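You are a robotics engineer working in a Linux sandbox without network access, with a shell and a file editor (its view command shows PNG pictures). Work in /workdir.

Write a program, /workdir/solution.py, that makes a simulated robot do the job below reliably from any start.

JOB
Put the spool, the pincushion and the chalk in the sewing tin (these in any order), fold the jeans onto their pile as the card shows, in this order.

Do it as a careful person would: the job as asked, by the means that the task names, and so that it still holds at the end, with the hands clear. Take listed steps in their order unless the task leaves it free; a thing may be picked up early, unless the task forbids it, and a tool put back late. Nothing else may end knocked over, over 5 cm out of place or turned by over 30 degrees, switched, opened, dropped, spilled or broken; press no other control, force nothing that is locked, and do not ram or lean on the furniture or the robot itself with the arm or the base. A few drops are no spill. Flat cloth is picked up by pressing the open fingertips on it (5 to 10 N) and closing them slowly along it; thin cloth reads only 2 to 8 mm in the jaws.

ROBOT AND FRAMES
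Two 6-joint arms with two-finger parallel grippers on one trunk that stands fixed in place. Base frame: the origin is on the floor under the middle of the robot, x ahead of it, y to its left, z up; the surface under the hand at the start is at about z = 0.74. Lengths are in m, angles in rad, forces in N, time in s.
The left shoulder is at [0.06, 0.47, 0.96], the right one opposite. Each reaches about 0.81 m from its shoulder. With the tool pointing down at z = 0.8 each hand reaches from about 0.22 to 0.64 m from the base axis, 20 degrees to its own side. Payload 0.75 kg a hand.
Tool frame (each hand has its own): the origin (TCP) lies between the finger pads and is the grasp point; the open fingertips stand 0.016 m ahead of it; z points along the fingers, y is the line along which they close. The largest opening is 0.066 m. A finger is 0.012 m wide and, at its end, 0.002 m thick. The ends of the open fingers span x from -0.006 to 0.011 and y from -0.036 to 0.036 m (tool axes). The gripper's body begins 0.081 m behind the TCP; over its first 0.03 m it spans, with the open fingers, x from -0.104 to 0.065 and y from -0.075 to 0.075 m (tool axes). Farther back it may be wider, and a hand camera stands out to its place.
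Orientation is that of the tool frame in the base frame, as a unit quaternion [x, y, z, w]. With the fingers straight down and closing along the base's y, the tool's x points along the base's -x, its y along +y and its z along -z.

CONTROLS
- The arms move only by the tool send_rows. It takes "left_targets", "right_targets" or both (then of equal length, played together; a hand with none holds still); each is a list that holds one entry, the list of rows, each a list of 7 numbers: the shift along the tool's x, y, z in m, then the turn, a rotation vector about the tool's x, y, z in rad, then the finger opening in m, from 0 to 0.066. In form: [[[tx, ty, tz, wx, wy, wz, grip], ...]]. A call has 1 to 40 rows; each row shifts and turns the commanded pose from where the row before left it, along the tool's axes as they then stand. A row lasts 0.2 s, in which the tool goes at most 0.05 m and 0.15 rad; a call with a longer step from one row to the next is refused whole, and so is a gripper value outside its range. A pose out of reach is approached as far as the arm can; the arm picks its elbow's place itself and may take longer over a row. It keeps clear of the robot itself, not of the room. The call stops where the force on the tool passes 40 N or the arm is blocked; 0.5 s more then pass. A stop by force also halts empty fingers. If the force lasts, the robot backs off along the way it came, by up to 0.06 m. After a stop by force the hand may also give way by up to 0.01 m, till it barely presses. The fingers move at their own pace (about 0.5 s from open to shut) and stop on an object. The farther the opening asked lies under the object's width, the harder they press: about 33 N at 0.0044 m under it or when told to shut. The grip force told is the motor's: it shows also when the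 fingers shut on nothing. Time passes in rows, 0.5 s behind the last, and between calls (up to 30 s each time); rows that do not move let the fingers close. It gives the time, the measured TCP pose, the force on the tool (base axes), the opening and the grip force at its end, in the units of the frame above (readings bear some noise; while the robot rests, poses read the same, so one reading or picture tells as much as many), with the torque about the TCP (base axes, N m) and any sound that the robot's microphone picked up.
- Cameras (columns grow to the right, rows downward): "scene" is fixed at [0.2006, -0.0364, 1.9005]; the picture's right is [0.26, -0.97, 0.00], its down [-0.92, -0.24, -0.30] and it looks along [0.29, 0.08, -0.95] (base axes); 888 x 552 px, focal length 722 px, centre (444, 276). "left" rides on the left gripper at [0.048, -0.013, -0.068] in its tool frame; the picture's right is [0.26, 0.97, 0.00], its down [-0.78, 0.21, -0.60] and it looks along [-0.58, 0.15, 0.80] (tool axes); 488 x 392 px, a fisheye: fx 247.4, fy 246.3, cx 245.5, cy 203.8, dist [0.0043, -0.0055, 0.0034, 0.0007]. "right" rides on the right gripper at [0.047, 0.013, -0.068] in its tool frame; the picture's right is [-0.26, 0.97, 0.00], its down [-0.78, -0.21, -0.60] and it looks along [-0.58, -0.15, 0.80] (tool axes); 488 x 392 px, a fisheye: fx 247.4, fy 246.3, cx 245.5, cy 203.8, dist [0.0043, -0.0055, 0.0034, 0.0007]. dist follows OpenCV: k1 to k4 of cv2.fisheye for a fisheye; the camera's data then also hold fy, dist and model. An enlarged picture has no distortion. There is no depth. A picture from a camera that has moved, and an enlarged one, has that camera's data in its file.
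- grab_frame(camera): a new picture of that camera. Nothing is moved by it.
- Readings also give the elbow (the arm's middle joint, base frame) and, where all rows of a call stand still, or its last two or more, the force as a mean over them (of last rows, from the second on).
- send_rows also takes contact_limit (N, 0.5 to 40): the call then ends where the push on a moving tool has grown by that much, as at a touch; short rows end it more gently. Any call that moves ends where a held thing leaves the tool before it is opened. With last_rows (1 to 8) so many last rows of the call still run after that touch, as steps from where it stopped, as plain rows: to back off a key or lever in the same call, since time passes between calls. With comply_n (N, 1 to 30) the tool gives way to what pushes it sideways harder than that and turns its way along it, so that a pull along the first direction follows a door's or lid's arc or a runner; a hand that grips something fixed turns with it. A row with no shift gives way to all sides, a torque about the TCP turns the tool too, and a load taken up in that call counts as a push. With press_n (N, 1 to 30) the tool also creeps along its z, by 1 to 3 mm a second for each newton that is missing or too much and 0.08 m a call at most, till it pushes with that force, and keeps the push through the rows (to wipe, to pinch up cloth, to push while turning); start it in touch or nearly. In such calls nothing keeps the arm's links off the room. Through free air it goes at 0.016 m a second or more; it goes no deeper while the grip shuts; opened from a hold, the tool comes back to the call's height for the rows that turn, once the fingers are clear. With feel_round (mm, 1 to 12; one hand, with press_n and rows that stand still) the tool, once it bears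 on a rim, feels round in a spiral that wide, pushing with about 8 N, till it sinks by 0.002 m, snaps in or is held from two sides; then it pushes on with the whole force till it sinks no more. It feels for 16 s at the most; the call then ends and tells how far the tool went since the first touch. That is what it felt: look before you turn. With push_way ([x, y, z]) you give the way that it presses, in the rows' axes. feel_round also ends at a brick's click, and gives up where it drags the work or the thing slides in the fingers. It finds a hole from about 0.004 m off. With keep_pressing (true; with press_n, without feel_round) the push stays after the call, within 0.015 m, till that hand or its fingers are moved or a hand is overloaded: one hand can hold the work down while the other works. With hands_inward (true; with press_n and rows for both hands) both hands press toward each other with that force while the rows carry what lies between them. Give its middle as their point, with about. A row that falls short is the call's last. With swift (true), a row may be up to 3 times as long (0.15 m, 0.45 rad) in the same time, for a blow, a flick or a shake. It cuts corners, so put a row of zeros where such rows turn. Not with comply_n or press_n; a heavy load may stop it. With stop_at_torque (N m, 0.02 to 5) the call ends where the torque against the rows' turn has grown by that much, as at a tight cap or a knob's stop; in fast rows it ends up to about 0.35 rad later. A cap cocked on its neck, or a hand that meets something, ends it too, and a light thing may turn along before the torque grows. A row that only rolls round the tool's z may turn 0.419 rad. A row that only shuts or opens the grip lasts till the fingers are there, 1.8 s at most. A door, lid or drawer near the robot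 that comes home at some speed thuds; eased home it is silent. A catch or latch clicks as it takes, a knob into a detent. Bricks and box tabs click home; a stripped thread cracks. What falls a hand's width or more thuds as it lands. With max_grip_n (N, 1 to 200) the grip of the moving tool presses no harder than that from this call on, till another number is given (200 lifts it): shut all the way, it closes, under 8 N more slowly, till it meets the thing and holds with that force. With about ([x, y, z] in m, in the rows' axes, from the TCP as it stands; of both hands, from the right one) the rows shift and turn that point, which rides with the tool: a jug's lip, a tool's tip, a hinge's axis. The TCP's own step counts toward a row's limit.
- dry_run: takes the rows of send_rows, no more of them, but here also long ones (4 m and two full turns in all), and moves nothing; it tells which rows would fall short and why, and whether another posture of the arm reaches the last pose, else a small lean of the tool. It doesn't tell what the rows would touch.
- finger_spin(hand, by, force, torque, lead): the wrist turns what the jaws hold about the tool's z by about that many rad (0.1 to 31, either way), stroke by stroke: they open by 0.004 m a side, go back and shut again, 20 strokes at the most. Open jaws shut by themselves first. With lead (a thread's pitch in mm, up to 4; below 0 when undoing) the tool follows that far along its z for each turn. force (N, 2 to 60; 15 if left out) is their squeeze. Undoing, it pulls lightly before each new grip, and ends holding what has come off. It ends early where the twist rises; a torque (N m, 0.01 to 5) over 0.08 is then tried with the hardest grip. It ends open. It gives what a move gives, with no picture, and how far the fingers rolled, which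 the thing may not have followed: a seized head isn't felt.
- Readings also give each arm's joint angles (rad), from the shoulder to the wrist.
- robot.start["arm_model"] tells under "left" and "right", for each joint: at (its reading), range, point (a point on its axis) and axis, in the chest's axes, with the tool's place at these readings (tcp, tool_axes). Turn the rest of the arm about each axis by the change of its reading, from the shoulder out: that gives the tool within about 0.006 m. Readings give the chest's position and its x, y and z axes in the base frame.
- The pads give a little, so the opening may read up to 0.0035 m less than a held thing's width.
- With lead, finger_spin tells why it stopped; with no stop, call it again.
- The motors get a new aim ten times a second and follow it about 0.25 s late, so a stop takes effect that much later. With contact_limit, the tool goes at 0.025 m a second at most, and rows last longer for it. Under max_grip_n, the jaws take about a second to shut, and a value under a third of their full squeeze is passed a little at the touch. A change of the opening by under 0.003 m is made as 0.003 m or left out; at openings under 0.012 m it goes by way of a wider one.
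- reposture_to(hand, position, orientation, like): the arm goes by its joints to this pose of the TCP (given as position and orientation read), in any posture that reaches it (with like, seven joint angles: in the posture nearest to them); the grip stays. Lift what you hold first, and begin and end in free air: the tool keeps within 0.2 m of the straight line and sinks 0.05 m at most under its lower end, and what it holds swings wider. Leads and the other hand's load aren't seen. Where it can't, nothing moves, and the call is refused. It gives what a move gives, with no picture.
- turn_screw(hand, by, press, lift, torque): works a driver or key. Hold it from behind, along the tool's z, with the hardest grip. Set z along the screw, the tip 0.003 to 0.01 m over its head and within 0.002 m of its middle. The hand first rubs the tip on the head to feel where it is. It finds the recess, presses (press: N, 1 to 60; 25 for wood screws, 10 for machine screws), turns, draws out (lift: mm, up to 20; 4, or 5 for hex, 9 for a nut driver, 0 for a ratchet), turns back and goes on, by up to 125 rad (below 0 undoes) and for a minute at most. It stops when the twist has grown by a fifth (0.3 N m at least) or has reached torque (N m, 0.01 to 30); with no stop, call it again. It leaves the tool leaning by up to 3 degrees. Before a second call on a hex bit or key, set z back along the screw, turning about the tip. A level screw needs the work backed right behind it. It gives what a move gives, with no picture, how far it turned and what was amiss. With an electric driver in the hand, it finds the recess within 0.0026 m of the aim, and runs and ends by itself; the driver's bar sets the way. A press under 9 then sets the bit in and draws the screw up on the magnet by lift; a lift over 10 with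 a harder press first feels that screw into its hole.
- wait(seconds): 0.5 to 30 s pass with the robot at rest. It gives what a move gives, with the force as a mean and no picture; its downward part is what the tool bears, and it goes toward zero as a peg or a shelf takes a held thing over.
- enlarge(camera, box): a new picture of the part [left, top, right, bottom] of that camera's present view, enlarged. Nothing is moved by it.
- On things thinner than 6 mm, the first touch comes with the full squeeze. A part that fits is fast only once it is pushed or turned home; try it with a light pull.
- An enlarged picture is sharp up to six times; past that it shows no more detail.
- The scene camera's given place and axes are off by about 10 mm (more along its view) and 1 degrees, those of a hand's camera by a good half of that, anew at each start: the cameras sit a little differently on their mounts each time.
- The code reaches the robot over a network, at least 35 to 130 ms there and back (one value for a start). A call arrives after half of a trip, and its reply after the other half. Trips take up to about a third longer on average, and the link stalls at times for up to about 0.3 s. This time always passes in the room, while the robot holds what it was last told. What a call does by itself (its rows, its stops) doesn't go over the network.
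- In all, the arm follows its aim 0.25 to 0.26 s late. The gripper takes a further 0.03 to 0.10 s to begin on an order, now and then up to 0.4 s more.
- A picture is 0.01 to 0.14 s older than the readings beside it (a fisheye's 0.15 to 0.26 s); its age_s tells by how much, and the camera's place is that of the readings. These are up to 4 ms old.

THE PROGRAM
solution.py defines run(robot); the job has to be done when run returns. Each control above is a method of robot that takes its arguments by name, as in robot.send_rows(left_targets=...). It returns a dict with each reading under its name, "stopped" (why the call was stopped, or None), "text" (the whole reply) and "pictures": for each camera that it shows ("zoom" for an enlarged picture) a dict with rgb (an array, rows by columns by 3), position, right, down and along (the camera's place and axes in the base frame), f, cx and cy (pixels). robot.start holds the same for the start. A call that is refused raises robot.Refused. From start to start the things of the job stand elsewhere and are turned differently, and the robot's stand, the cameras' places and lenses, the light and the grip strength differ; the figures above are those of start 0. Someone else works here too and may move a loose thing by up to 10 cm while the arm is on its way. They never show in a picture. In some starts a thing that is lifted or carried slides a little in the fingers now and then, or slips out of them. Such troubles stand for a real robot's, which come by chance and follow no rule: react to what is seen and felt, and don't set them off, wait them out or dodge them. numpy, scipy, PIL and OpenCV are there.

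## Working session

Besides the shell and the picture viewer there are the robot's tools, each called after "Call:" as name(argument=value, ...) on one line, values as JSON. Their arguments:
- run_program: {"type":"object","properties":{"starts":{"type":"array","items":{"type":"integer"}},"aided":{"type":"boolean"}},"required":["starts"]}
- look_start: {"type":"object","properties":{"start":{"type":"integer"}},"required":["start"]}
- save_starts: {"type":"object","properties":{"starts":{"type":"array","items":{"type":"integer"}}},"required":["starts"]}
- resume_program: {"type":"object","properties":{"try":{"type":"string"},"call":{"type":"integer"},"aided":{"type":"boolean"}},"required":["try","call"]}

Start 0 reads:
clock: 0.0
left_position: [0.4143, 0.3723, 1.0011]
left_orientation: [0.001, 1.0, 0.003, -0.006]
left_ft_force: [-0.6, -1.0, -0.1]
left_wrist_torque: [0.04, 0.02, 0.0]
left_gripper_width: 0.0661
left_grip_force: 0.1
left_joint angles: [0.269, 0.052, 0.0, 1.705, -0.002, 1.398, 0.267]
left_elbow: [0.1329, 0.45, 1.2561]
right_position: [0.3817, -0.637, 1.0341]
right_orientation: [0.001, 1.0, 0.006, -0.011]
right_ft_force: [-0.9, 0.2, 0.0]
right_wrist_torque: [-0.01, 0.02, 0.02]
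right_gripper_width: 0.0661
right_grip_force: 0.0
right_joint angles: [-0.478, 0.031, 0.0, 1.62, 0.0, 1.517, -0.476]
right_elbow: [0.121, -0.5019, 1.258]
chest position: [0.0001, 0.0001, 0.9599]
chest axes: [[1.0, -0.0004, 0.0], [0.0004, 1.0, 0.0], [0.0, 0.0, 1.0]]
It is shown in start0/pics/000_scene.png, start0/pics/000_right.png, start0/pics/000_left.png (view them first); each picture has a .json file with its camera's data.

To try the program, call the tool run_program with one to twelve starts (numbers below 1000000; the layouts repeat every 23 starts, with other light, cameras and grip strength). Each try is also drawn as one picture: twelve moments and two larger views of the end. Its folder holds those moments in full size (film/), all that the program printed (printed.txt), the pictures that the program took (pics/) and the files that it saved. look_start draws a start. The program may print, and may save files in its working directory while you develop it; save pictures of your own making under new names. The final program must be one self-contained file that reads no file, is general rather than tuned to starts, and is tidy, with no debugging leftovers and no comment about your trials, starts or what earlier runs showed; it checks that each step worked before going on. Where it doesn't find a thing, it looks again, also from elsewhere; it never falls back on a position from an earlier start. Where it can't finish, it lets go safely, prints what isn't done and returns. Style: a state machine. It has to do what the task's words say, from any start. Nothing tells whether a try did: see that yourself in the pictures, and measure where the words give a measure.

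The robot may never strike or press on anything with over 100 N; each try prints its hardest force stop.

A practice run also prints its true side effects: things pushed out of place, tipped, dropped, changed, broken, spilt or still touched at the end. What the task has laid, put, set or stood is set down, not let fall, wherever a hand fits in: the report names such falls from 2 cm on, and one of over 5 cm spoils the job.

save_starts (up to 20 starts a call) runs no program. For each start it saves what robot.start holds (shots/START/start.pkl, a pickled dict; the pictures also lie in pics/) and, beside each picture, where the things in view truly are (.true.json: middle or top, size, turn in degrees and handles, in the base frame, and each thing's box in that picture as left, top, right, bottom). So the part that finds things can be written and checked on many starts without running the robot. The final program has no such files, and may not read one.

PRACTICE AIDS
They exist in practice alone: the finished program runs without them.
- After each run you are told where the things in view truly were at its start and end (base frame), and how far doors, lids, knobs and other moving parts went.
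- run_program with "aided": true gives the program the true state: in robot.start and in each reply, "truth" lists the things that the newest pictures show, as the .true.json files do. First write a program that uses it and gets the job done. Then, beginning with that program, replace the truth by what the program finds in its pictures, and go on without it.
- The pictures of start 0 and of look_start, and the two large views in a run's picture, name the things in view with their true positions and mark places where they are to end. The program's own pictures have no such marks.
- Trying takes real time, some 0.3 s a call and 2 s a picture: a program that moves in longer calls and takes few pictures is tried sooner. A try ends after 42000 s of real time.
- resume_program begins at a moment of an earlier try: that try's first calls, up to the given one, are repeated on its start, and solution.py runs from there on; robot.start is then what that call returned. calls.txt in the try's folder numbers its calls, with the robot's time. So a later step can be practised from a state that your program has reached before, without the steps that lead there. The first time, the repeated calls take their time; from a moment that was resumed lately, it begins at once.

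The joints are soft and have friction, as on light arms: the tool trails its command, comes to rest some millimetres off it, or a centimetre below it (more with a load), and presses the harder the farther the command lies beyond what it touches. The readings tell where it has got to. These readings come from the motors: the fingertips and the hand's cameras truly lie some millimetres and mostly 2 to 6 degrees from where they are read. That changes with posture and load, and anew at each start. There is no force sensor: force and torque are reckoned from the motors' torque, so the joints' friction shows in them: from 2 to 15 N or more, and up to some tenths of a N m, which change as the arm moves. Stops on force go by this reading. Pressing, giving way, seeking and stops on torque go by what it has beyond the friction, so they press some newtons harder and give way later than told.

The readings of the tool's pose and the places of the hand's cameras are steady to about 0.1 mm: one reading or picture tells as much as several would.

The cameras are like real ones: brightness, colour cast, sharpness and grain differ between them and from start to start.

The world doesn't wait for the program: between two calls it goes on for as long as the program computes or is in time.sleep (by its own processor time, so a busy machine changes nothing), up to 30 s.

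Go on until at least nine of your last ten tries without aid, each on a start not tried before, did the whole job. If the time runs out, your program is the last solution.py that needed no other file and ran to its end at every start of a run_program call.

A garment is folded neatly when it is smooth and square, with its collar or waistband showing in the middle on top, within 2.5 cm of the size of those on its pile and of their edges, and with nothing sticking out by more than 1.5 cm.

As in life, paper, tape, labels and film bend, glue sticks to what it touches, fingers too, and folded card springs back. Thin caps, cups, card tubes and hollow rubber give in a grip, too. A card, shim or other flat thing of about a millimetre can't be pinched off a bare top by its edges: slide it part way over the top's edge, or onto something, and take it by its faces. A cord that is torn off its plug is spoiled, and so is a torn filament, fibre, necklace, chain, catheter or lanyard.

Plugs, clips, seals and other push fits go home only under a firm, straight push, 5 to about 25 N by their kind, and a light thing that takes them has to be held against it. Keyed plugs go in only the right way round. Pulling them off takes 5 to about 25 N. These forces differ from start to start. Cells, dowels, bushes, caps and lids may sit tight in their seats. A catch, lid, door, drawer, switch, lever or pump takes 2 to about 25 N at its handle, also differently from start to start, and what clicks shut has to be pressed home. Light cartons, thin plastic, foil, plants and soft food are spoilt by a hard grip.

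```bash
cd /workdir; ls -laR . | head -50; cat start0/pics/*.json; nproc; free -g; python3 -c "import cv2, numpy, scipy; print(cv2.__version__, numpy.__version__, scipy.__version__)"; pip list 2>/dev/null
```

```text
.:
total 16
drwxr-xr-x  4 agent agent 4096 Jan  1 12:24 .
drwxr-xr-x 22 root  root  4096 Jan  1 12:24 ..
drwxr-xr-x  2 agent agent 4096 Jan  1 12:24 pics
drwxr-xr-x  3 agent agent 4096 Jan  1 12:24 start0

./pics:
total 8
drwxr-xr-x 2 agent agent 4096 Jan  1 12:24 .
drwxr-xr-x 4 agent agent 4096 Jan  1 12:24 ..

./start0:
total 12
drwxr-xr-x 3 agent agent 4096 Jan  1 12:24 .
drwxr-xr-x 4 agent agent 4096 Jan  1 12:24 ..
drwxr-xr-x 2 agent agent 4096 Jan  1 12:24 pics

./start0/pics:
total 1068
drwxr-xr-x 2 agent agent   4096 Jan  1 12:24 .
drwxr-xr-x 3 agent agent   4096 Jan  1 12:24 ..
-rw-r--r-- 1 agent agent    272 Jan  1  1970 000_left.json
-rw-r--r-- 1 agent agent 227571 Jan  1  1970 000_left.png
-rw-r--r-- 1 agent agent    275 Jan  1  1970 000_right.json
-rw-r--r-- 1 agent agent 224831 Jan  1  1970 000_right.png
-rw-r--r-- 1 agent agent    199 Jan  1  1970 000_scene.json
-rw-r--r-- 1 agent agent 615875 Jan  1  1970 000_scene.png
{"position": [0.367, 0.3597, 1.0692], "right": [-0.2544, 0.9671, 0.0077], "down": [0.7828, 0.2012, 0.5888], "along": [0.568, 0.1558, -0.8082], "f": 247.4, "cx": 245.5, "cy": 203.8, "fy": 246.3, "dist": [0.0043, -0.0055, 0.0034, 0.0007], "model": "fisheye", "age_s": 0.238}{"position": [0.336, -0.6259, 1.1032], "right": [0.2577, 0.9661, 0.0064], "down": [0.7892, -0.2143, 0.5756], "along": [0.5575, -0.1433, -0.8177], "f": 247.4, "cx": 245.5, "cy": 203.8, "fy": 246.3, "dist": [0.0043, -0.0055, 0.0034, 0.0007], "model": "fisheye", "age_s": 0.226}{"position": [0.2006, -0.0364, 1.9005], "right": [0.2564, -0.9666, 0.0], "down": [-0.9209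, -0.2443, -0.3038], "along": [0.2936, 0.0779, -0.9527], "f": 722.5, "cx": 444.0, "cy": 276.0, "age_s": 0.028}2
               total        used        free      shared  buff/cache   available
Mem:               3           0           3           0           0           3
Swap:              0           0           0
4.12.0 2.3.5 1.16.1
```

View /workdir/start0/pics/000_scene.png

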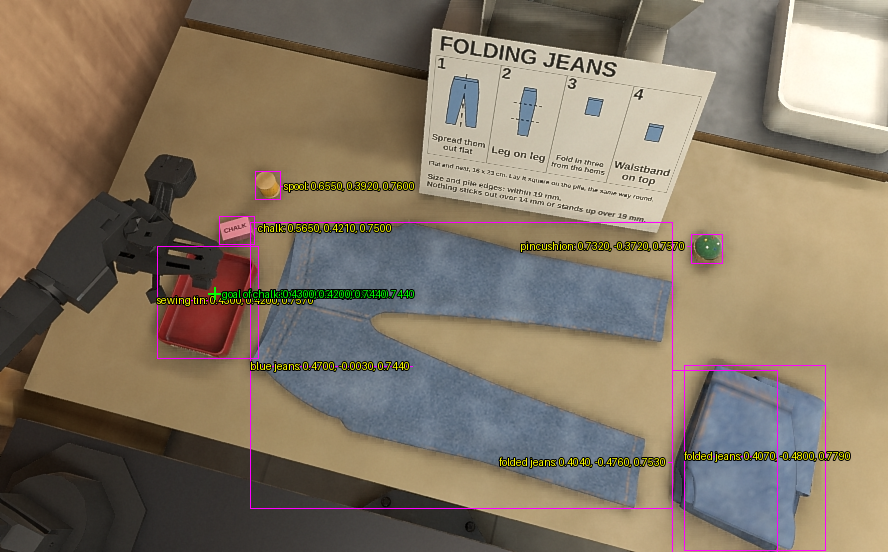

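View /workdir/start0/pics/000_right.png

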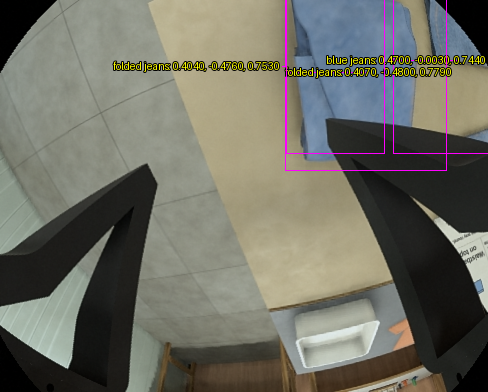

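View /workdir/start0/pics/000_left.png

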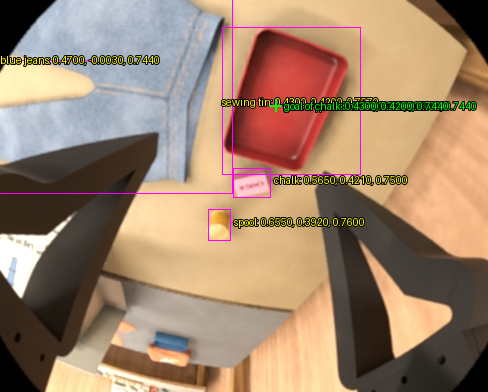

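Call:
save_starts(starts=[0,1,2,3,4,5,6,7,8,9,10,11,12,13,14,15,16,17,18,19])

```text
shots/0: start.pkl, pics/000_scene.true.json, pics/000_right.true.json, pics/000_left.true.json
shots/1: start.pkl, pics/000_scene.true.json, pics/000_right.true.json, pics/000_left.true.json
shots/2: start.pkl, pics/000_scene.true.json, pics/000_right.true.json, pics/000_left.true.json
shots/3: start.pkl, pics/000_scene.true.json, pics/000_right.true.json, pics/000_left.true.json
shots/4: start.pkl, pics/000_scene.true.json, pics/000_right.true.json, pics/000_left.true.json
shots/5: start.pkl, pics/000_scene.true.json, pics/000_right.true.json, pics/000_left.true.json
shots/6: start.pkl, pics/000_scene.true.json, pics/000_right.true.json, pics/000_left.true.json
shots/7: start.pkl, pics/000_scene.true.json, pics/000_right.true.json, pics/000_left.true.json
shots/8: start.pkl, pics/000_scene.true.json, pics/000_right.true.json, pics/000_left.true.json
shots/9: start.pkl, pics/000_scene.true.json, pics/000_right.true.json, pics/000_left.true.json
shots/10: start.pkl, pics/000_scene.true.json, pics/000_right.true.json, pics/000_left.true.json
shots/11: start.pkl, pics/000_scene.true.json, pics/000_right.true.json, pics/000_left.true.json
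shots/12: start.pkl, pics/000_scene.true.json, pics/000_right.true.json, pics/000_left.true.json
shots/13: start.pkl, pics/000_scene.true.json, pics/000_right.true.json, pics/000_left.true.json
shots/14: start.pkl, pics/000_scene.true.json, pics/000_right.true.json, pics/000_left.true.json
shots/15: start.pkl, pics/000_scene.true.json, pics/000_right.true.json, pics/000_left.true.json
shots/16: start.pkl, pics/000_scene.true.json, pics/000_right.true.json, pics/000_left.true.json
shots/17: start.pkl, pics/000_scene.true.json, pics/000_right.true.json, pics/000_left.true.json
shots/18: start.pkl, pics/000_scene.true.json, pics/000_right.true.json, pics/000_left.true.json
shots/19: start.pkl, pics/000_scene.true.json, pics/000_right.true.json, pics/000_left.true.json
```

```bash
cd /workdir; ls -R . | head -60
```

```text
.:
pics
shots
start0

./pics:

./shots:
0
1
10
11
12
13
14
15
16
17
18
19
2
3
4
5
6
7
8
9

./shots/0:
pics
start.pkl

./shots/0/pics:
000_left.json
000_left.png
000_left.true.json
000_right.json
000_right.png
000_right.true.json
000_scene.json
000_scene.png
000_scene.true.json

./shots/1:
pics
start.pkl

./shots/1/pics:
000_left.json
000_left.png
000_left.true.json
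000_right.json
000_right.png
000_right.true.json
000_scene.json
000_scene.png
000_scene.true.json

./shots/10:
```

Call:
save_starts(starts=[20,21,22,23,24,25,26,27,28,29,30,31,32,33,34,35,36,37,38,39])

```text
shots/20: start.pkl, pics/000_scene.true.json, pics/000_right.true.json, pics/000_left.true.json
shots/21: start.pkl, pics/000_scene.true.json, pics/000_right.true.json, pics/000_left.true.json
shots/22: start.pkl, pics/000_scene.true.json, pics/000_right.true.json, pics/000_left.true.json
shots/23: start.pkl, pics/000_scene.true.json, pics/000_right.true.json, pics/000_left.true.json
shots/24: start.pkl, pics/000_scene.true.json, pics/000_right.true.json, pics/000_left.true.json
shots/25: start.pkl, pics/000_scene.true.json, pics/000_right.true.json, pics/000_left.true.json
shots/26: start.pkl, pics/000_scene.true.json, pics/000_right.true.json, pics/000_left.true.json
shots/27: start.pkl, pics/000_scene.true.json, pics/000_right.true.json, pics/000_left.true.json
shots/28: start.pkl, pics/000_scene.true.json, pics/000_right.true.json, pics/000_left.true.json
shots/29: start.pkl, pics/000_scene.true.json, pics/000_right.true.json, pics/000_left.true.json
shots/30: start.pkl, pics/000_scene.true.json, pics/000_right.true.json, pics/000_left.true.json
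shots/31: start.pkl, pics/000_scene.true.json, pics/000_right.true.json, pics/000_left.true.json
shots/32: start.pkl, pics/000_scene.true.json, pics/000_right.true.json, pics/000_left.true.json
shots/33: start.pkl, pics/000_scene.true.json, pics/000_right.true.json, pics/000_left.true.json
shots/34: start.pkl, pics/000_scene.true.json, pics/000_right.true.json, pics/000_left.true.json
shots/35: start.pkl, pics/000_scene.true.json, pics/000_right.true.json, pics/000_left.true.json
shots/36: start.pkl, pics/000_scene.true.json, pics/000_right.true.json, pics/000_left.true.json
shots/37: start.pkl, pics/000_scene.true.json, pics/000_right.true.json, pics/000_left.true.json
shots/38: start.pkl, pics/000_scene.true.json, pics/000_right.true.json, pics/000_left.true.json
shots/39: start.pkl, pics/000_scene.true.json, pics/000_right.true.json, pics/000_left.true.json
```

```bash
cd /workdir; cat shots/0/pics/000_scene.true.json; echo; python3 -c "
import pickle
s=pickle.load(open('shots/0/start.pkl','rb'))
for k,v in s.items():
    if k=='pictures':
        for c,p in v.items():
            print(c,{kk:(vv if kk!='rgb' else vv.shape) for kk,vv in p.items()})
    else: print(k,':',v)
"
```

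```text
{"time_s": 0.0, "things": [{"name": "spool", "centre": [0.655, 0.392, 0.76], "size": [0.034, 0.034, 0.04], "yaw": 26.0, "tilt": 0, "foot_top_z": [0.74, 0.78], "box": [255, 171, 280, 199]}, {"name": "sewing tin", "top": [0.43, 0.42, 0.744], "size": [0.109, 0.164], "yaw": -90.0}, {"name": "pincushion", "centre": [0.732, -0.372, 0.757], "size": [0.048, 0.048, 0.034], "yaw": -79.0, "tilt": 0, "foot_top_z": [0.74, 0.774], "box": [691, 234, 722, 263]}, {"name": "chalk", "centre": [0.565, 0.421, 0.75], "size": [0.05, 0.032, 0.02], "yaw": -58.0, "tilt": 0, "foot_top_z": [0.74, 0.76], "box": [219, 216, 254, 244]}, {"name": "blue jeans", "centre": [0.47, -0.003, 0.744], "corners": [[0.282, -0.323, 0.749], [0.658, -0.323, 0.749], [0.597, 0.321, 0.748], [0.346, 0.321, 0.751]], "top_z": 0.759, "own_corners": [[0.282, -0.323, 0.749], [0.658, -0.323, 0.749], [0.597, 0.321, 0.748], [0.346, 0.321, 0.751]], "lies_open": 1.0, "neck": [0.47, 0.322, 0.742], "box": [250, 222, 672, 508]}, {"name": "sewing tin", "centre": [0.43, 0.42, 0.757], "size": [0.115, 0.17, 0.035], "yaw": -90.0, "tilt": 0, "foot_top_z": [0.74, 0.775], "box": [157, 246, 258, 358]}, {"name": "folded jeans", "centre": [0.407, -0.48, 0.779], "size": [0.186, 0.241, 0.026], "yaw": -98.0, "tilt": 0, "foot_top_z": [0.766, 0.792], "box": [684, 365, 825, 550]}, {"name": "folded jeans", "centre": [0.404, -0.476, 0.753], "size": [0.186, 0.241, 0.026], "yaw": -100.0, "tilt": 0, "foot_top_z": [0.738, 0.767], "box": [672, 370, 777, 552]}]}
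stopped : None
text : clock: 0.0
left_position: [0.4143, 0.3723, 1.0011]
left_orientation: [0.001, 1.0, 0.003, -0.006]
left_ft_force: [-0.6, -1.0, -0.1]
left_wrist_torque: [0.04, 0.02, 0.0]
left_gripper_width: 0.0661
left_grip_force: 0.1
left_joint angles: [0.269, 0.052, 0.0, 1.705, -0.002, 1.398, 0.267]
left_elbow: [0.1329, 0.45, 1.2561]
right_position: [0.3817, -0.637, 1.0341]
right_orientation: [0.001, 1.0, 0.006, -0.011]
right_ft_force: [-0.9, 0.2, 0.0]
right_wrist_torque: [-0.01, 0.02, 0.02]
right_gripper_width: 0.0661
right_grip_force: 0.0
right_joint angles: [-0.478, 0.031, 0.0, 1.62, 0.0, 1.517, -0.476]
right_elbow: [0.121, -0.5019, 1.258]
chest position: [0.0001, 0.0001, 0.9599]
chest axes: [[1.0, -0.0004, 0.0], [0.0004, 1.0, 0.0], [0.0, 0.0, 1.0]]
clock : 0.0
left_position : [0.4143, 0.3723, 1.0011]
left_orientation : [0.001, 1.0, 0.003, -0.006]
left_ft_force : [-0.6, -1.0, -0.1]
left_wrist_torque : [0.04, 0.02, 0.0]
left_gripper_width : 0.0661
left_grip_force : 0.1
left_joint angles : [0.269, 0.052, 0.0, 1.705, -0.002, 1.398, 0.267]
left_elbow : [0.1329, 0.45, 1.2561]
right_position : [0.3817, -0.637, 1.0341]
right_orientation : [0.001, 1.0, 0.006, -0.011]
right_ft_force : [-0.9, 0.2, 0.0]
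right_wrist_torque : [-0.01, 0.02, 0.02]
right_gripper_width : 0.0661
right_grip_force : 0.0
right_joint angles : [-0.478, 0.031, 0.0, 1.62, 0.0, 1.517, -0.476]
right_elbow : [0.121, -0.5019, 1.258]
chest position : [0.0001, 0.0001, 0.9599]
chest axes : [[1.0, -0.0004, 0.0], [0.0004, 1.0, 0.0], [0.0, 0.0, 1.0]]
scene {'position': array([ 0.2006, -0.0364,  1.9005]), 'right': array([ 0.2564, -0.9666,  0.    ]), 'down': array([-0.9209, -0.2443, -0.3038]), 'along': array([ 0.2936,  0.0779, -0.9527]), 'f': 722.5, 'cx': 444.0, 'cy': 276.0, 'age_s': 0.028, 'rgb': (552, 888, 3)}
right {'position': array([ 0.336 , -0.6259,  1.1032]), 'right': array([0.2577, 0.9661, 0.0064]), 'down': array([ 0.7892, -0.2143,  0.5756]), 'along': array([ 0.5575, -0.1433, -0.8177]), 'f': 247.4, 'cx': 245.5, 'cy': 203.8, 'fy': 246.3, 'dist': array([ 0.0043, -0.0055,  0.0034,  0.0007]), 'model': 'fisheye', 'age_s': 0.226, 'rgb': (392, 488, 3)}
left {'position': array([0.367 , 0.3597, 1.0692]), 'right': array([-0.2544,  0.9671,  0.0077]), 'down': array([0.7828, 0.2012, 0.5888]), 'along': array([ 0.568 ,  0.1558, -0.8082]), 'f': 247.4, 'cx': 245.5, 'cy': 203.8, 'fy': 246.3, 'dist': array([ 0.0043, -0.0055,  0.0034,  0.0007]), 'model': 'fisheye', 'age_s': 0.238, 'rgb': (392, 488, 3)}
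arm_model : {'left': {'at': [0.2693, 0.05219, 0.0, 1.70501, -0.0014, 1.39749, 0.26669], 'range': [[-3.05433, 3.05433], [-1.81514, 1.22173], [0.0, 0.0], [0.03491, 3.10669], [-3.05433, 3.05433], [-1.8326, 2.19911], [-3.05433, 3.05433]], 'point': [[0.06, 0.47, -0.048], [0.06, 0.47, 0.0], [0.06, 0.47, 0.0], [0.1324, 0.45, 0.2965], [0.3219, 0.3977, 0.2594], [0.4166, 0.3716, 0.2409], [0.4153, 0.3721, 0.1362]], 'axis': [[0.0, 0.0, -1.0], [0.266, 0.964, 0.0], [0.0, 0.0, 0.0], [0.266, 0.964, 0.0], [-0.9473, 0.2614, 0.1853], [0.2663, 0.9639, 0.0014], [0.0123, -0.0048, 0.9999]], 'slides': [False, False, False, False, False, False, False], 'tcp': [0.4142, 0.3726, 0.0412], 'tool_axes': [[-0.9999, 0.0019, 0.0115], [0.002, 1.0, 0.0048], [-0.0115, 0.0048, -0.9999]]}, 'right': {'at': [-0.47822, 0.03211, 0.0, 1.61967, 0.00017, 1.51721, -0.47717], 'range': [[-3.05433, 3.05433], [-1.81514, 1.22173], [0.0, 0.0], [0.03491, 3.10669], [-3.05433, 3.05433], [-1.8326, 2.19911], [-3.05433, 3.05433]], 'point': [[0.06, -0.47, -0.0481], [0.06, -0.47, 0.0], [0.06, -0.47, 0.0], [0.1214, -0.5018, 0.2979], [0.2984, -0.5936, 0.2818], [0.3868, -0.6394, 0.2737], [0.3843, -0.6381, 0.169]], 'axis': [[0.0, 0.0, 1.0], [0.4603, 0.8878, 0.0], [0.0, 0.0, 0.0], [0.4603, 0.8878, 0.0], [0.8849, -0.4587, -0.0809], [0.4603, 0.8878, 0.0002], [-0.0242, 0.0127, -0.9996]], 'slides': [False, False, False, False, False, False, False], 'tcp': [0.3821, -0.6369, 0.074], 'tool_axes': [[-0.9997, 0.0018, 0.0234], [0.0021, 0.9999, 0.0127], [-0.0234, 0.0127, -0.9996]]}}
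```

```bash
cd /workdir; mkdir -p tmp; cat > tmp/mont.py <<'E'
import pickle, numpy as np, json
from PIL import Image, ImageDraw
for g in range(4):
    W=Image.new('RGB',(888*2,552*3))
    for i in range(6):
        n=g*6+i
        s=pickle.load(open(f'shots/{n}/start.pkl','rb'))
        im=Image.fromarray(s['pictures']['scene']['rgb']); ImageDraw.Draw(im).text((5,5),str(n),fill=(255,0,0))
        W.paste(im,(888*(i%2),552*(i//2)))
    W.save(f'tmp/m{g}.png')
for n in range(40):
    t=json.load(open(f'shots/{n}/pics/000_scene.true.json'))
    s=pickle.load(open(f'shots/{n}/start.pkl','rb'))
    print('==',n, 'cam',s['pictures']['scene']['position'],s['pictures']['scene']['f'], s['left_position'],s['right_position'],s['chest position'])
    if n<24:
      for x in t['things']:
        if 'top' in x: continue
        print('   ',x['name'],x.get('centre'),x.get('size'),x.get('yaw'),x.get('own_corners',''),x.get('neck',''))
E
python3 tmp/mont.py
```

```text
== 0 cam [ 0.2006 -0.0364  1.9005] 722.5 [0.4143, 0.3723, 1.0011] [0.3817, -0.637, 1.0341] [0.0001, 0.0001, 0.9599]
    spool [0.655, 0.392, 0.76] [0.034, 0.034, 0.04] 26.0  
    pincushion [0.732, -0.372, 0.757] [0.048, 0.048, 0.034] -79.0  
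    chalk [0.565, 0.421, 0.75] [0.05, 0.032, 0.02] -58.0  
    blue jeans [0.47, -0.003, 0.744] None None [[0.282, -0.323, 0.749], [0.658, -0.323, 0.749], [0.597, 0.321, 0.748], [0.346, 0.321, 0.751]] [0.47, 0.322, 0.742]
    sewing tin [0.43, 0.42, 0.757] [0.115, 0.17, 0.035] -90.0  
    folded jeans [0.407, -0.48, 0.779] [0.186, 0.241, 0.026] -98.0  
    folded jeans [0.404, -0.476, 0.753] [0.186, 0.241, 0.026] -100.0  
== 1 cam [ 0.0487 -0.3923  2.2523] 758.3 [0.3749, 0.2741, 1.0043] [0.3866, -0.6287, 1.067] [-0.0001, -0.0, 0.96]
    spool [0.608, 0.542, 0.76] [0.034, 0.034, 0.04] -22.0  
    pincushion [0.679, -0.387, 0.757] [0.048, 0.048, 0.034] -131.0  
    chalk [0.628, 0.327, 0.75] [0.05, 0.032, 0.02] -100.0  
    blue jeans [0.4, 0.003, 0.744] None None [[0.234, -0.328, 0.749], [0.609, -0.303, 0.749], [0.506, 0.335, 0.748], [0.255, 0.318, 0.751]] [0.379, 0.327, 0.742]
    sewing tin [0.38, 0.42, 0.757] [0.115, 0.17, 0.035] -90.0  
    folded jeans [0.418, -0.477, 0.779] [0.186, 0.241, 0.026] -108.0  
    folded jeans [0.416, -0.472, 0.753] [0.186, 0.241, 0.026] -111.0  
== 2 cam [-0.1356 -0.5954  1.639 ] 633.2 [0.4359, 0.3675, 1.0033] [0.379, -0.6391, 0.9699] [-0.0, -0.0001, 0.9598]
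    spool [0.599, 0.504, 0.76] [0.034, 0.034, 0.04] -101.0  
    pincushion [0.686, -0.435, 0.757] [0.048, 0.048, 0.034] -50.0  
    chalk [0.707, 0.311, 0.75] [0.05, 0.032, 0.02] -4.0  
    blue jeans [0.42, -0.003, 0.744] None None [[0.232, -0.323, 0.749], [0.608, -0.323, 0.749], [0.547, 0.321, 0.748], [0.296, 0.321, 0.751]] [0.42, 0.322, 0.742]
    folded jeans [0.383, -0.462, 0.779] [0.186, 0.241, 0.026] -88.0  
    sewing tin [0.38, 0.42, 0.757] [0.115, 0.17, 0.035] -90.0  
    folded jeans [0.377, -0.453, 0.753] [0.186, 0.241, 0.026] -91.0  
== 3 cam [0.1961 0.1971 1.8662] 562.1 [0.4094, 0.2921, 0.9768] [0.2871, -0.0142, 0.9469] [0.0, 0.0001, 0.9599]
    spool [0.697, 0.389, 0.76] [0.034, 0.034, 0.04] -179.0  
    pincushion [0.632, -0.401, 0.757] [0.048, 0.048, 0.034] -120.0  
    chalk [0.608, 0.535, 0.75] [0.05, 0.032, 0.02] 17.0  
    blue jeans [0.47, -0.003, 0.744] None None [[0.282, -0.323, 0.749], [0.658, -0.323, 0.749], [0.597, 0.321, 0.748], [0.346, 0.321, 0.751]] [0.47, 0.322, 0.742]
    sewing tin [0.43, 0.42, 0.757] [0.115, 0.17, 0.035] -90.0  
== 4 cam [-0.0797 -0.8085  1.2155] 735.2 [0.3527, 0.2236, 1.003] [0.3398, -0.0925, 0.9789] [-0.0001, -0.0001, 0.96]
    spool [0.655, 0.477, 0.76] [0.034, 0.034, 0.04] 40.0  
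    pincushion [0.642, -0.464, 0.757] [0.048, 0.048, 0.034] 20.0  
    chalk [0.621, 0.296, 0.75] [0.05, 0.032, 0.02] -97.0  
    blue jeans [0.469, -0.036, 0.744] None None [[0.271, -0.349, 0.749], [0.646, -0.361, 0.749], [0.603, 0.284, 0.747], [0.356, 0.292, 0.751]] [0.479, 0.289, 0.742]
    sewing tin [0.43, 0.37, 0.757] [0.115, 0.17, 0.035] -90.0  
== 5 cam [0.2329 0.2088 1.824 ] 613.8 [0.3408, 0.3099, 1.0039] [0.2888, -0.0003, 1.0407] [-0.0001, -0.0001, 0.96]
    spool [0.558, 0.435, 0.76] [0.034, 0.034, 0.04] -76.0  
    pincushion [0.716, -0.302, 0.757] [0.048, 0.048, 0.034] 96.0  
    chalk [0.651, 0.449, 0.75] [0.05, 0.032, 0.02] 43.0  
    blue jeans [0.443, 0.038, 0.744] None None [[0.253, -0.28, 0.749], [0.628, -0.283, 0.749], [0.573, 0.361, 0.748], [0.321, 0.363, 0.751]] [0.445, 0.363, 0.742]
    sewing tin [0.43, 0.47, 0.757] [0.115, 0.17, 0.035] -90.0  
== 6 cam [ 0.079  -0.3992  2.223 ] 758.3 [0.4425, 0.3751, 0.9717] [0.3727, -0.653, 1.0169] [-0.0001, 0.0, 0.9601]
    spool [0.647, 0.383, 0.76] [0.034, 0.034, 0.04] 155.0  
    pincushion [0.671, -0.43, 0.757] [0.048, 0.048, 0.034] 5.0  
    chalk [0.567, 0.447, 0.75] [0.05, 0.032, 0.02] 80.0  
    blue jeans [0.464, -0.041, 0.744] None None [[0.262, -0.352, 0.749], [0.637, -0.369, 0.749], [0.606, 0.277, 0.748], [0.355, 0.288, 0.751]] [0.479, 0.284, 0.742]
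    sewing tin [0.43, 0.37, 0.757] [0.115, 0.17, 0.035] -90.0  
    folded jeans [0.387, -0.513, 0.779] [0.186, 0.241, 0.026] -96.0  
    folded jeans [0.384, -0.508, 0.753] [0.186, 0.241, 0.026] -99.0  
== 7 cam [-0.1527 -0.1236  2.1757] 758.3 [0.427, 0.3876, 0.9717] [0.2839, -0.0485, 1.0589] [0.0001, -0.0001, 0.96]
    spool [0.6, 0.322, 0.76] [0.034, 0.034, 0.04] -35.0  
    pincushion [0.559, -0.502, 0.757] [0.048, 0.048, 0.034] -132.0  
    chalk [0.632, 0.473, 0.75] [0.05, 0.032, 0.02] 89.0  
    blue jeans [0.392, 0.057, 0.744] None None [[0.185, -0.25, 0.749], [0.56, -0.273, 0.749], [0.539, 0.373, 0.748], [0.288, 0.388, 0.751]] [0.412, 0.382, 0.742]
    sewing tin [0.38, 0.47, 0.757] [0.115, 0.17, 0.035] -90.0  
== 8 cam [-0.0403 -0.0074  1.9583] 630.6 [0.1582, 0.716, 0.9968] [0.4036, -0.5781, 0.9381] [-0.0001, -0.0001, 0.96]
    spool [0.601, 0.606, 0.76] [0.034, 0.034, 0.04] 103.0  
    pincushion [0.585, -0.31, 0.757] [0.048, 0.048, 0.034] -64.0  
    chalk [0.613, 0.358, 0.75] [0.05, 0.032, 0.02] -7.0  
    blue jeans [0.42, 0.097, 0.744] None None [[0.232, -0.223, 0.749], [0.608, -0.223, 0.749], [0.548, 0.421, 0.748], [0.296, 0.421, 0.751]] [0.42, 0.422, 0.742]
    folded jeans [0.388, -0.385, 0.779] [0.186, 0.241, 0.026] -83.0  
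    folded jeans [0.377, -0.378, 0.753] [0.186, 0.241, 0.026] -85.0  
    sewing tin [0.38, 0.52, 0.757] [0.115, 0.17, 0.035] -90.0  
== 9 cam [0.0177 0.1758 2.2226] 758.3 [0.3674, 0.2595, 1.047] [0.3691, -0.6585, 1.0045] [0.0001, 0.0001, 0.9601]
    spool [0.719, 0.279, 0.76] [0.034, 0.034, 0.04] 6.0  
    pincushion [0.664, -0.418, 0.757] [0.048, 0.048, 0.034] 123.0  
    chalk [0.587, 0.427, 0.75] [0.05, 0.032, 0.02] 76.0  
    blue jeans [0.402, -0.038, 0.744] None None [[0.201, -0.349, 0.749], [0.576, -0.365, 0.749], [0.543, 0.281, 0.748], [0.292, 0.291, 0.751]] [0.415, 0.287, 0.742]
    folded jeans [0.388, -0.543, 0.779] [0.186, 0.241, 0.026] -70.0  
    folded jeans [0.377, -0.541, 0.753] [0.186, 0.241, 0.026] -73.0  
    sewing tin [0.454, 0.423, 0.757] [0.115, 0.17, 0.035] 174.0  
== 10 cam [ 0.1003 -0.0631  1.9633] 600.6 [0.4281, 0.4121, 1.0189] [0.406, -0.579, 1.0353] [-0.0001, 0.0001, 0.9601]
    spool [0.425, 0.601, 0.76] [0.034, 0.034, 0.04] -69.0  
    pincushion [0.619, -0.334, 0.757] [0.048, 0.048, 0.034] 68.0  
    chalk [0.562, 0.452, 0.75] [0.05, 0.032, 0.02] -102.0  
    blue jeans [0.42, 0.047, 0.744] None None [[0.232, -0.273, 0.749], [0.608, -0.273, 0.749], [0.547, 0.371, 0.748], [0.296, 0.371, 0.751]] [0.42, 0.372, 0.742]
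    sewing tin [0.38, 0.47, 0.757] [0.115, 0.17, 0.035] -90.0  
    folded jeans [0.39, -0.453, 0.779] [0.186, 0.241, 0.026] -90.0  
    folded jeans [0.387, -0.444, 0.753] [0.186, 0.241, 0.026] -93.0  
== 11 cam [0.2257 0.5981 1.7465] 433.2 [0.371, 0.4254, 1.0383] [0.288, 0.0001, 1.0096] [-0.0, 0.0001, 0.9602]
    spool [0.573, 0.455, 0.76] [0.034, 0.034, 0.04] 19.0  
    pincushion [0.682, -0.431, 0.757] [0.048, 0.048, 0.034] -155.0  
    chalk [0.638, 0.543, 0.75] [0.05, 0.032, 0.02] 66.0  
    blue jeans [0.485, 0.055, 0.744] None None [[0.274, -0.249, 0.749], [0.648, -0.278, 0.749], [0.636, 0.369, 0.748], [0.386, 0.387, 0.751]] [0.509, 0.379, 0.742]
    sewing tin [0.43, 0.47, 0.757] [0.115, 0.17, 0.035] -90.0  
== 12 cam [0.2491 0.187  1.9027] 670.0 [0.338, 0.3195, 1.0573] [0.287, 0.013, 0.9463] [0.0001, -0.0001, 0.9601]
    spool [0.588, 0.584, 0.76] [0.034, 0.034, 0.04] 158.0  
    pincushion [0.689, -0.399, 0.757] [0.048, 0.048, 0.034] 163.0  
    chalk [0.684, 0.404, 0.75] [0.05, 0.032, 0.02] 78.0  
    blue jeans [0.435, 0.044, 0.744] None None [[0.248, -0.276, 0.749], [0.624, -0.275, 0.749], [0.561, 0.369, 0.748], [0.31, 0.367, 0.751]] [0.434, 0.369, 0.742]
    sewing tin [0.43, 0.47, 0.757] [0.115, 0.17, 0.035] -90.0  
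== 13 cam [0.132  0.4611 1.7327] 533.0 [0.3695, 0.3048, 1.0606] [0.3713, -0.6513, 0.9402] [0.0001, -0.0001, 0.9601]
    spool [0.712, 0.314, 0.76] [0.034, 0.034, 0.04] 145.0  
    pincushion [0.582, -0.417, 0.757] [0.048, 0.048, 0.034] -112.0  
    chalk [0.626, 0.365, 0.75] [0.05, 0.032, 0.02] -20.0  
    blue jeans [0.428, -0.002, 0.744] None None [[0.249, -0.327, 0.749], [0.624, -0.316, 0.749], [0.546, 0.326, 0.748], [0.295, 0.318, 0.751]] [0.419, 0.323, 0.742]
    folded jeans [0.395, -0.502, 0.779] [0.186, 0.241, 0.026] -79.0  
    folded jeans [0.384, -0.498, 0.753] [0.186, 0.241, 0.026] -82.0  
    sewing tin [0.43, 0.42, 0.757] [0.115, 0.17, 0.035] -90.0  
== 14 cam [ 0.1409 -0.0219  1.7861] 628.8 [0.4565, 0.3699, 1.0054] [0.2875, 0.0025, 0.9466] [0.0001, -0.0002, 0.96]
    spool [0.684, 0.442, 0.76] [0.034, 0.034, 0.04] -90.0  
    pincushion [0.621, -0.312, 0.757] [0.048, 0.048, 0.034] 168.0  
    chalk [0.609, 0.403, 0.75] [0.05, 0.032, 0.02] -16.0  
    blue jeans [0.47, 0.047, 0.744] None None [[0.282, -0.273, 0.749], [0.658, -0.273, 0.749], [0.597, 0.371, 0.748], [0.346, 0.371, 0.751]] [0.47, 0.372, 0.742]
    sewing tin [0.43, 0.47, 0.757] [0.115, 0.17, 0.035] -90.0  
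== 15 cam [0.2576 0.32   1.8469] 410.7 [0.3736, 0.3023, 1.0077] [0.2851, -0.0437, 1.0674] [-0.0, -0.0001, 0.9599]
    spool [0.579, 0.482, 0.76] [0.034, 0.034, 0.04] 132.0  
    pincushion [0.603, -0.41, 0.757] [0.048, 0.048, 0.034] -29.0  
    chalk [0.673, 0.344, 0.75] [0.05, 0.032, 0.02] 84.0  
    blue jeans [0.47, 0.047, 0.744] None None [[0.282, -0.272, 0.749], [0.658, -0.272, 0.749], [0.597, 0.372, 0.748], [0.346, 0.371, 0.751]] [0.47, 0.372, 0.742]
    sewing tin [0.43, 0.47, 0.757] [0.115, 0.17, 0.035] -90.0  
== 16 cam [0.0133 0.6753 2.0715] 706.6 [0.3718, 0.3953, 1.0224] [0.3942, -0.6063, 0.964] [0.0, 0.0, 0.9599]
    spool [0.599, 0.433, 0.76] [0.034, 0.034, 0.04] -69.0  
    pincushion [0.594, -0.345, 0.757] [0.048, 0.048, 0.034] 110.0  
    chalk [0.65, 0.502, 0.75] [0.05, 0.032, 0.02] -148.0  
    blue jeans [0.498, 0.049, 0.744] None None [[0.301, -0.265, 0.749], [0.676, -0.276, 0.749], [0.634, 0.37, 0.748], [0.383, 0.376, 0.751]] [0.507, 0.374, 0.742]
    folded jeans [0.405, -0.405, 0.779] [0.186, 0.241, 0.026] -78.0  
    sewing tin [0.43, 0.47, 0.757] [0.115, 0.17, 0.035] -90.0  
    folded jeans [0.394, -0.403, 0.753] [0.186, 0.241, 0.026] -81.0  
== 17 cam [ 0.2046 -0.813   1.6014] 519.8 [0.4309, 0.37, 1.05] [0.3824, -0.6339, 1.0139] [0.0, -0.0001, 0.9602]
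    spool [0.57, 0.444, 0.76] [0.034, 0.034, 0.04] 84.0  
    pincushion [0.658, -0.428, 0.757] [0.048, 0.048, 0.034] -5.0  
    chalk [0.571, 0.372, 0.75] [0.05, 0.032, 0.02] -139.0  
    blue jeans [0.444, 0.011, 0.744] None None [[0.264, -0.313, 0.749], [0.639, -0.304, 0.749], [0.564, 0.338, 0.748], [0.313, 0.332, 0.751]] [0.437, 0.336, 0.742]
    folded jeans [0.405, -0.49, 0.779] [0.186, 0.241, 0.026] -86.0  
    folded jeans [0.396, -0.48, 0.753] [0.186, 0.241, 0.026] -89.0  
    sewing tin [0.38, 0.42, 0.757] [0.115, 0.17, 0.035] -90.0  
== 18 cam [ 0.0251 -0.1198  2.2103] 758.3 [0.439, 0.3279, 0.9945] [0.3713, -0.655, 1.0119] [0.0001, -0.0001, 0.9599]
    spool [0.613, 0.401, 0.76] [0.034, 0.034, 0.04] 99.0  
    pincushion [0.723, -0.34, 0.757] [0.048, 0.048, 0.034] -164.0  
    chalk [0.603, 0.325, 0.75] [0.05, 0.032, 0.02] 178.0  
    blue jeans [0.434, -0.06, 0.744] None None [[0.249, -0.381, 0.749], [0.624, -0.378, 0.749], [0.559, 0.265, 0.748], [0.307, 0.263, 0.751]] [0.431, 0.265, 0.742]
    sewing tin [0.43, 0.37, 0.757] [0.115, 0.17, 0.035] -90.0  
    folded jeans [0.401, -0.532, 0.779] [0.186, 0.241, 0.026] -106.0  
    folded jeans [0.398, -0.528, 0.753] [0.186, 0.241, 0.026] -108.0  
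== 19 cam [0.0696 0.4055 2.1636] 668.4 [0.346, 0.3303, 1.0774] [0.2872, 0.0062, 0.9459] [0.0, -0.0, 0.9601]
    spool [0.59, 0.405, 0.76] [0.034, 0.034, 0.04] -88.0  
    pincushion [0.625, -0.382, 0.757] [0.048, 0.048, 0.034] -45.0  
    chalk [0.549, 0.575, 0.75] [0.05, 0.032, 0.02] 96.0  
    blue jeans [0.442, 0.051, 0.744] None None [[0.268, -0.276, 0.749], [0.643, -0.26, 0.749], [0.556, 0.38, 0.748], [0.305, 0.369, 0.751]] [0.429, 0.376, 0.742]
    sewing tin [0.43, 0.47, 0.757] [0.115, 0.17, 0.035] -90.0  
== 20 cam [0.2082 0.093  1.8649] 614.7 [0.3757, 0.2417, 1.0177] [0.2835, -0.0549, 1.0763] [-0.0001, -0.0001, 0.9601]
    spool [0.65, 0.4, 0.76] [0.034, 0.034, 0.04] -61.0  
    pincushion [0.662, -0.43, 0.757] [0.048, 0.048, 0.034] 62.0  
    chalk [0.573, 0.491, 0.75] [0.05, 0.032, 0.02] -93.0  
    blue jeans [0.452, -0.028, 0.744] None None [[0.269, -0.35, 0.749], [0.644, -0.345, 0.749], [0.575, 0.298, 0.748], [0.324, 0.294, 0.751]] [0.447, 0.297, 0.742]
    sewing tin [0.43, 0.37, 0.757] [0.115, 0.17, 0.035] -90.0  
== 21 cam [ 0.1889 -0.1405  1.9241] 615.0 [0.4357, 0.3508, 1.0107] [0.3516, -0.0297, 1.0293] [-0.0, 0.0, 0.96]
    spool [0.577, 0.436, 0.76] [0.034, 0.034, 0.04] 135.0  
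    pincushion [0.653, -0.475, 0.757] [0.048, 0.048, 0.034] -27.0  
    chalk [0.728, 0.518, 0.75] [0.05, 0.032, 0.02] 100.0  
    blue jeans [0.446, 0.044, 0.744] None None [[0.243, -0.266, 0.749], [0.618, -0.284, 0.749], [0.589, 0.362, 0.748], [0.338, 0.374, 0.751]] [0.462, 0.369, 0.742]
    sewing tin [0.43, 0.47, 0.757] [0.115, 0.17, 0.035] -90.0  
== 22 cam [ 0.1284 -0.8051  1.3977] 758.3 [0.4805, 0.3177, 0.9715] [0.2865, -0.0293, 1.035] [0.0, 0.0002, 0.96]
    spool [0.641, 0.384, 0.76] [0.034, 0.034, 0.04] -30.0  
    pincushion [0.738, -0.46, 0.757] [0.048, 0.048, 0.034] -136.0  
    chalk [0.646, 0.477, 0.75] [0.05, 0.032, 0.02] -114.0  
    blue jeans [0.443, -0.046, 0.744] None None [[0.243, -0.358, 0.749], [0.618, -0.373, 0.749], [0.583, 0.273, 0.748], [0.332, 0.283, 0.751]] [0.456, 0.279, 0.742]
    sewing tin [0.43, 0.37, 0.757] [0.115, 0.17, 0.035] -90.0  
    folding card [0.795, 0.032, 0.873] [0.42, 0.193, 0.265] -89.0  
== 23 cam [ 0.3064 -0.7745  1.647 ] 680.3 [0.3379, 0.247, 1.066] [0.3822, -0.637, 1.0487] [-0.0002, -0.0, 0.96]
    spool [0.655, 0.392, 0.76] [0.034, 0.034, 0.04] 26.0  
    pincushion [0.732, -0.371, 0.757] [0.048, 0.048, 0.034] -79.0  
    chalk [0.565, 0.421, 0.75] [0.05, 0.032, 0.02] -58.0  
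    blue jeans [0.47, -0.003, 0.744] None None [[0.282, -0.322, 0.749], [0.658, -0.322, 0.749], [0.597, 0.322, 0.748], [0.346, 0.321, 0.751]] [0.47, 0.322, 0.742]
    folded jeans [0.408, -0.479, 0.779] [0.186, 0.241, 0.026] -98.0  
    folded jeans [0.404, -0.476, 0.753] [0.186, 0.241, 0.026] -100.0  
    sewing tin [0.43, 0.42, 0.757] [0.115, 0.17, 0.035] -90.0  
== 24 cam [ 0.009  -0.1645  2.1762] 758.3 [0.3362, 0.2482, 1.0736] [0.2817, -0.0591, 0.9474] [-0.0001, 0.0001, 0.96]
== 25 cam [-0.0953  0.7462  1.9294] 700.0 [0.3887, 0.2537, 0.9756] [0.2839, -0.046, 1.0269] [-0.0, -0.0001, 0.96]
== 26 cam [ 0.259 -0.269  1.832] 482.0 [0.4328, 0.3977, 1.0495] [0.2878, -0.0065, 1.0408] [0.0002, -0.0001, 0.9599]
== 27 cam [-0.3019 -1.3364  1.7826] 758.3 [0.3101, 0.1708, 1.0625] [0.2848, -0.0464, 1.0439] [0.0002, 0.0, 0.96]
== 28 cam [0.071  0.6566 1.5781] 530.6 [0.3904, 0.4263, 0.9767] [0.3947, -0.6107, 1.0557] [0.0001, 0.0, 0.96]
== 29 cam [ 0.1552 -0.2417  1.9057] 637.1 [0.3994, 0.2866, 1.0426] [0.3731, -0.6531, 1.0402] [-0.0001, 0.0001, 0.9601]
== 30 cam [ 0.1365 -0.0231  1.9108] 622.8 [0.344, 0.2379, 1.0709] [0.3505, -0.0354, 0.9978] [-0.0, 0.0, 0.96]
== 31 cam [0.0311 0.0833 2.3048] 758.3 [0.3339, 0.4311, 1.0635] [0.4062, -0.579, 1.0445] [-0.0001, -0.0001, 0.9601]
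== 32 cam [-0.4473 -1.2549  1.6151] 758.3 [0.3593, 0.2125, 1.0256] [0.3482, -0.0511, 0.9777] [0.0, 0.0001, 0.96]
== 33 cam [0.2246 0.2735 1.8859] 469.8 [0.3102, 0.387, 1.067] [0.2872, 0.0224, 0.946] [-0.0001, 0.0001, 0.9601]
== 34 cam [0.2531 0.1819 1.9052] 561.1 [0.3677, 0.2881, 0.9864] [0.2886, -0.0137, 1.0623] [0.0002, 0.0001, 0.9598]
== 35 cam [-0.1458 -0.5249  1.636 ] 627.2 [0.3691, 0.3694, 1.0589] [0.3938, -0.6104, 1.0174] [-0.0001, 0.0, 0.96]
== 36 cam [0.2592 0.0802 1.844 ] 726.3 [0.3596, 0.2131, 1.0442] [0.2794, -0.07, 1.0317] [0.0001, 0.0, 0.96]
== 37 cam [0.3146 0.2733 1.8202] 415.9 [0.3601, 0.3166, 1.0644] [0.3491, -0.0512, 1.0263] [-0.0001, 0.0001, 0.9599]
== 38 cam [0.3093 0.3512 1.8467] 387.6 [0.361, 0.317, 0.9869] [0.3506, -0.0377, 1.0202] [0.0, 0.0001, 0.9601]
== 39 cam [-0.0921 -0.62    1.9069] 758.3 [0.2911, 0.3367, 1.0381] [0.287, -0.0174, 1.0188] [-0.0001, 0.0001, 0.96]
```

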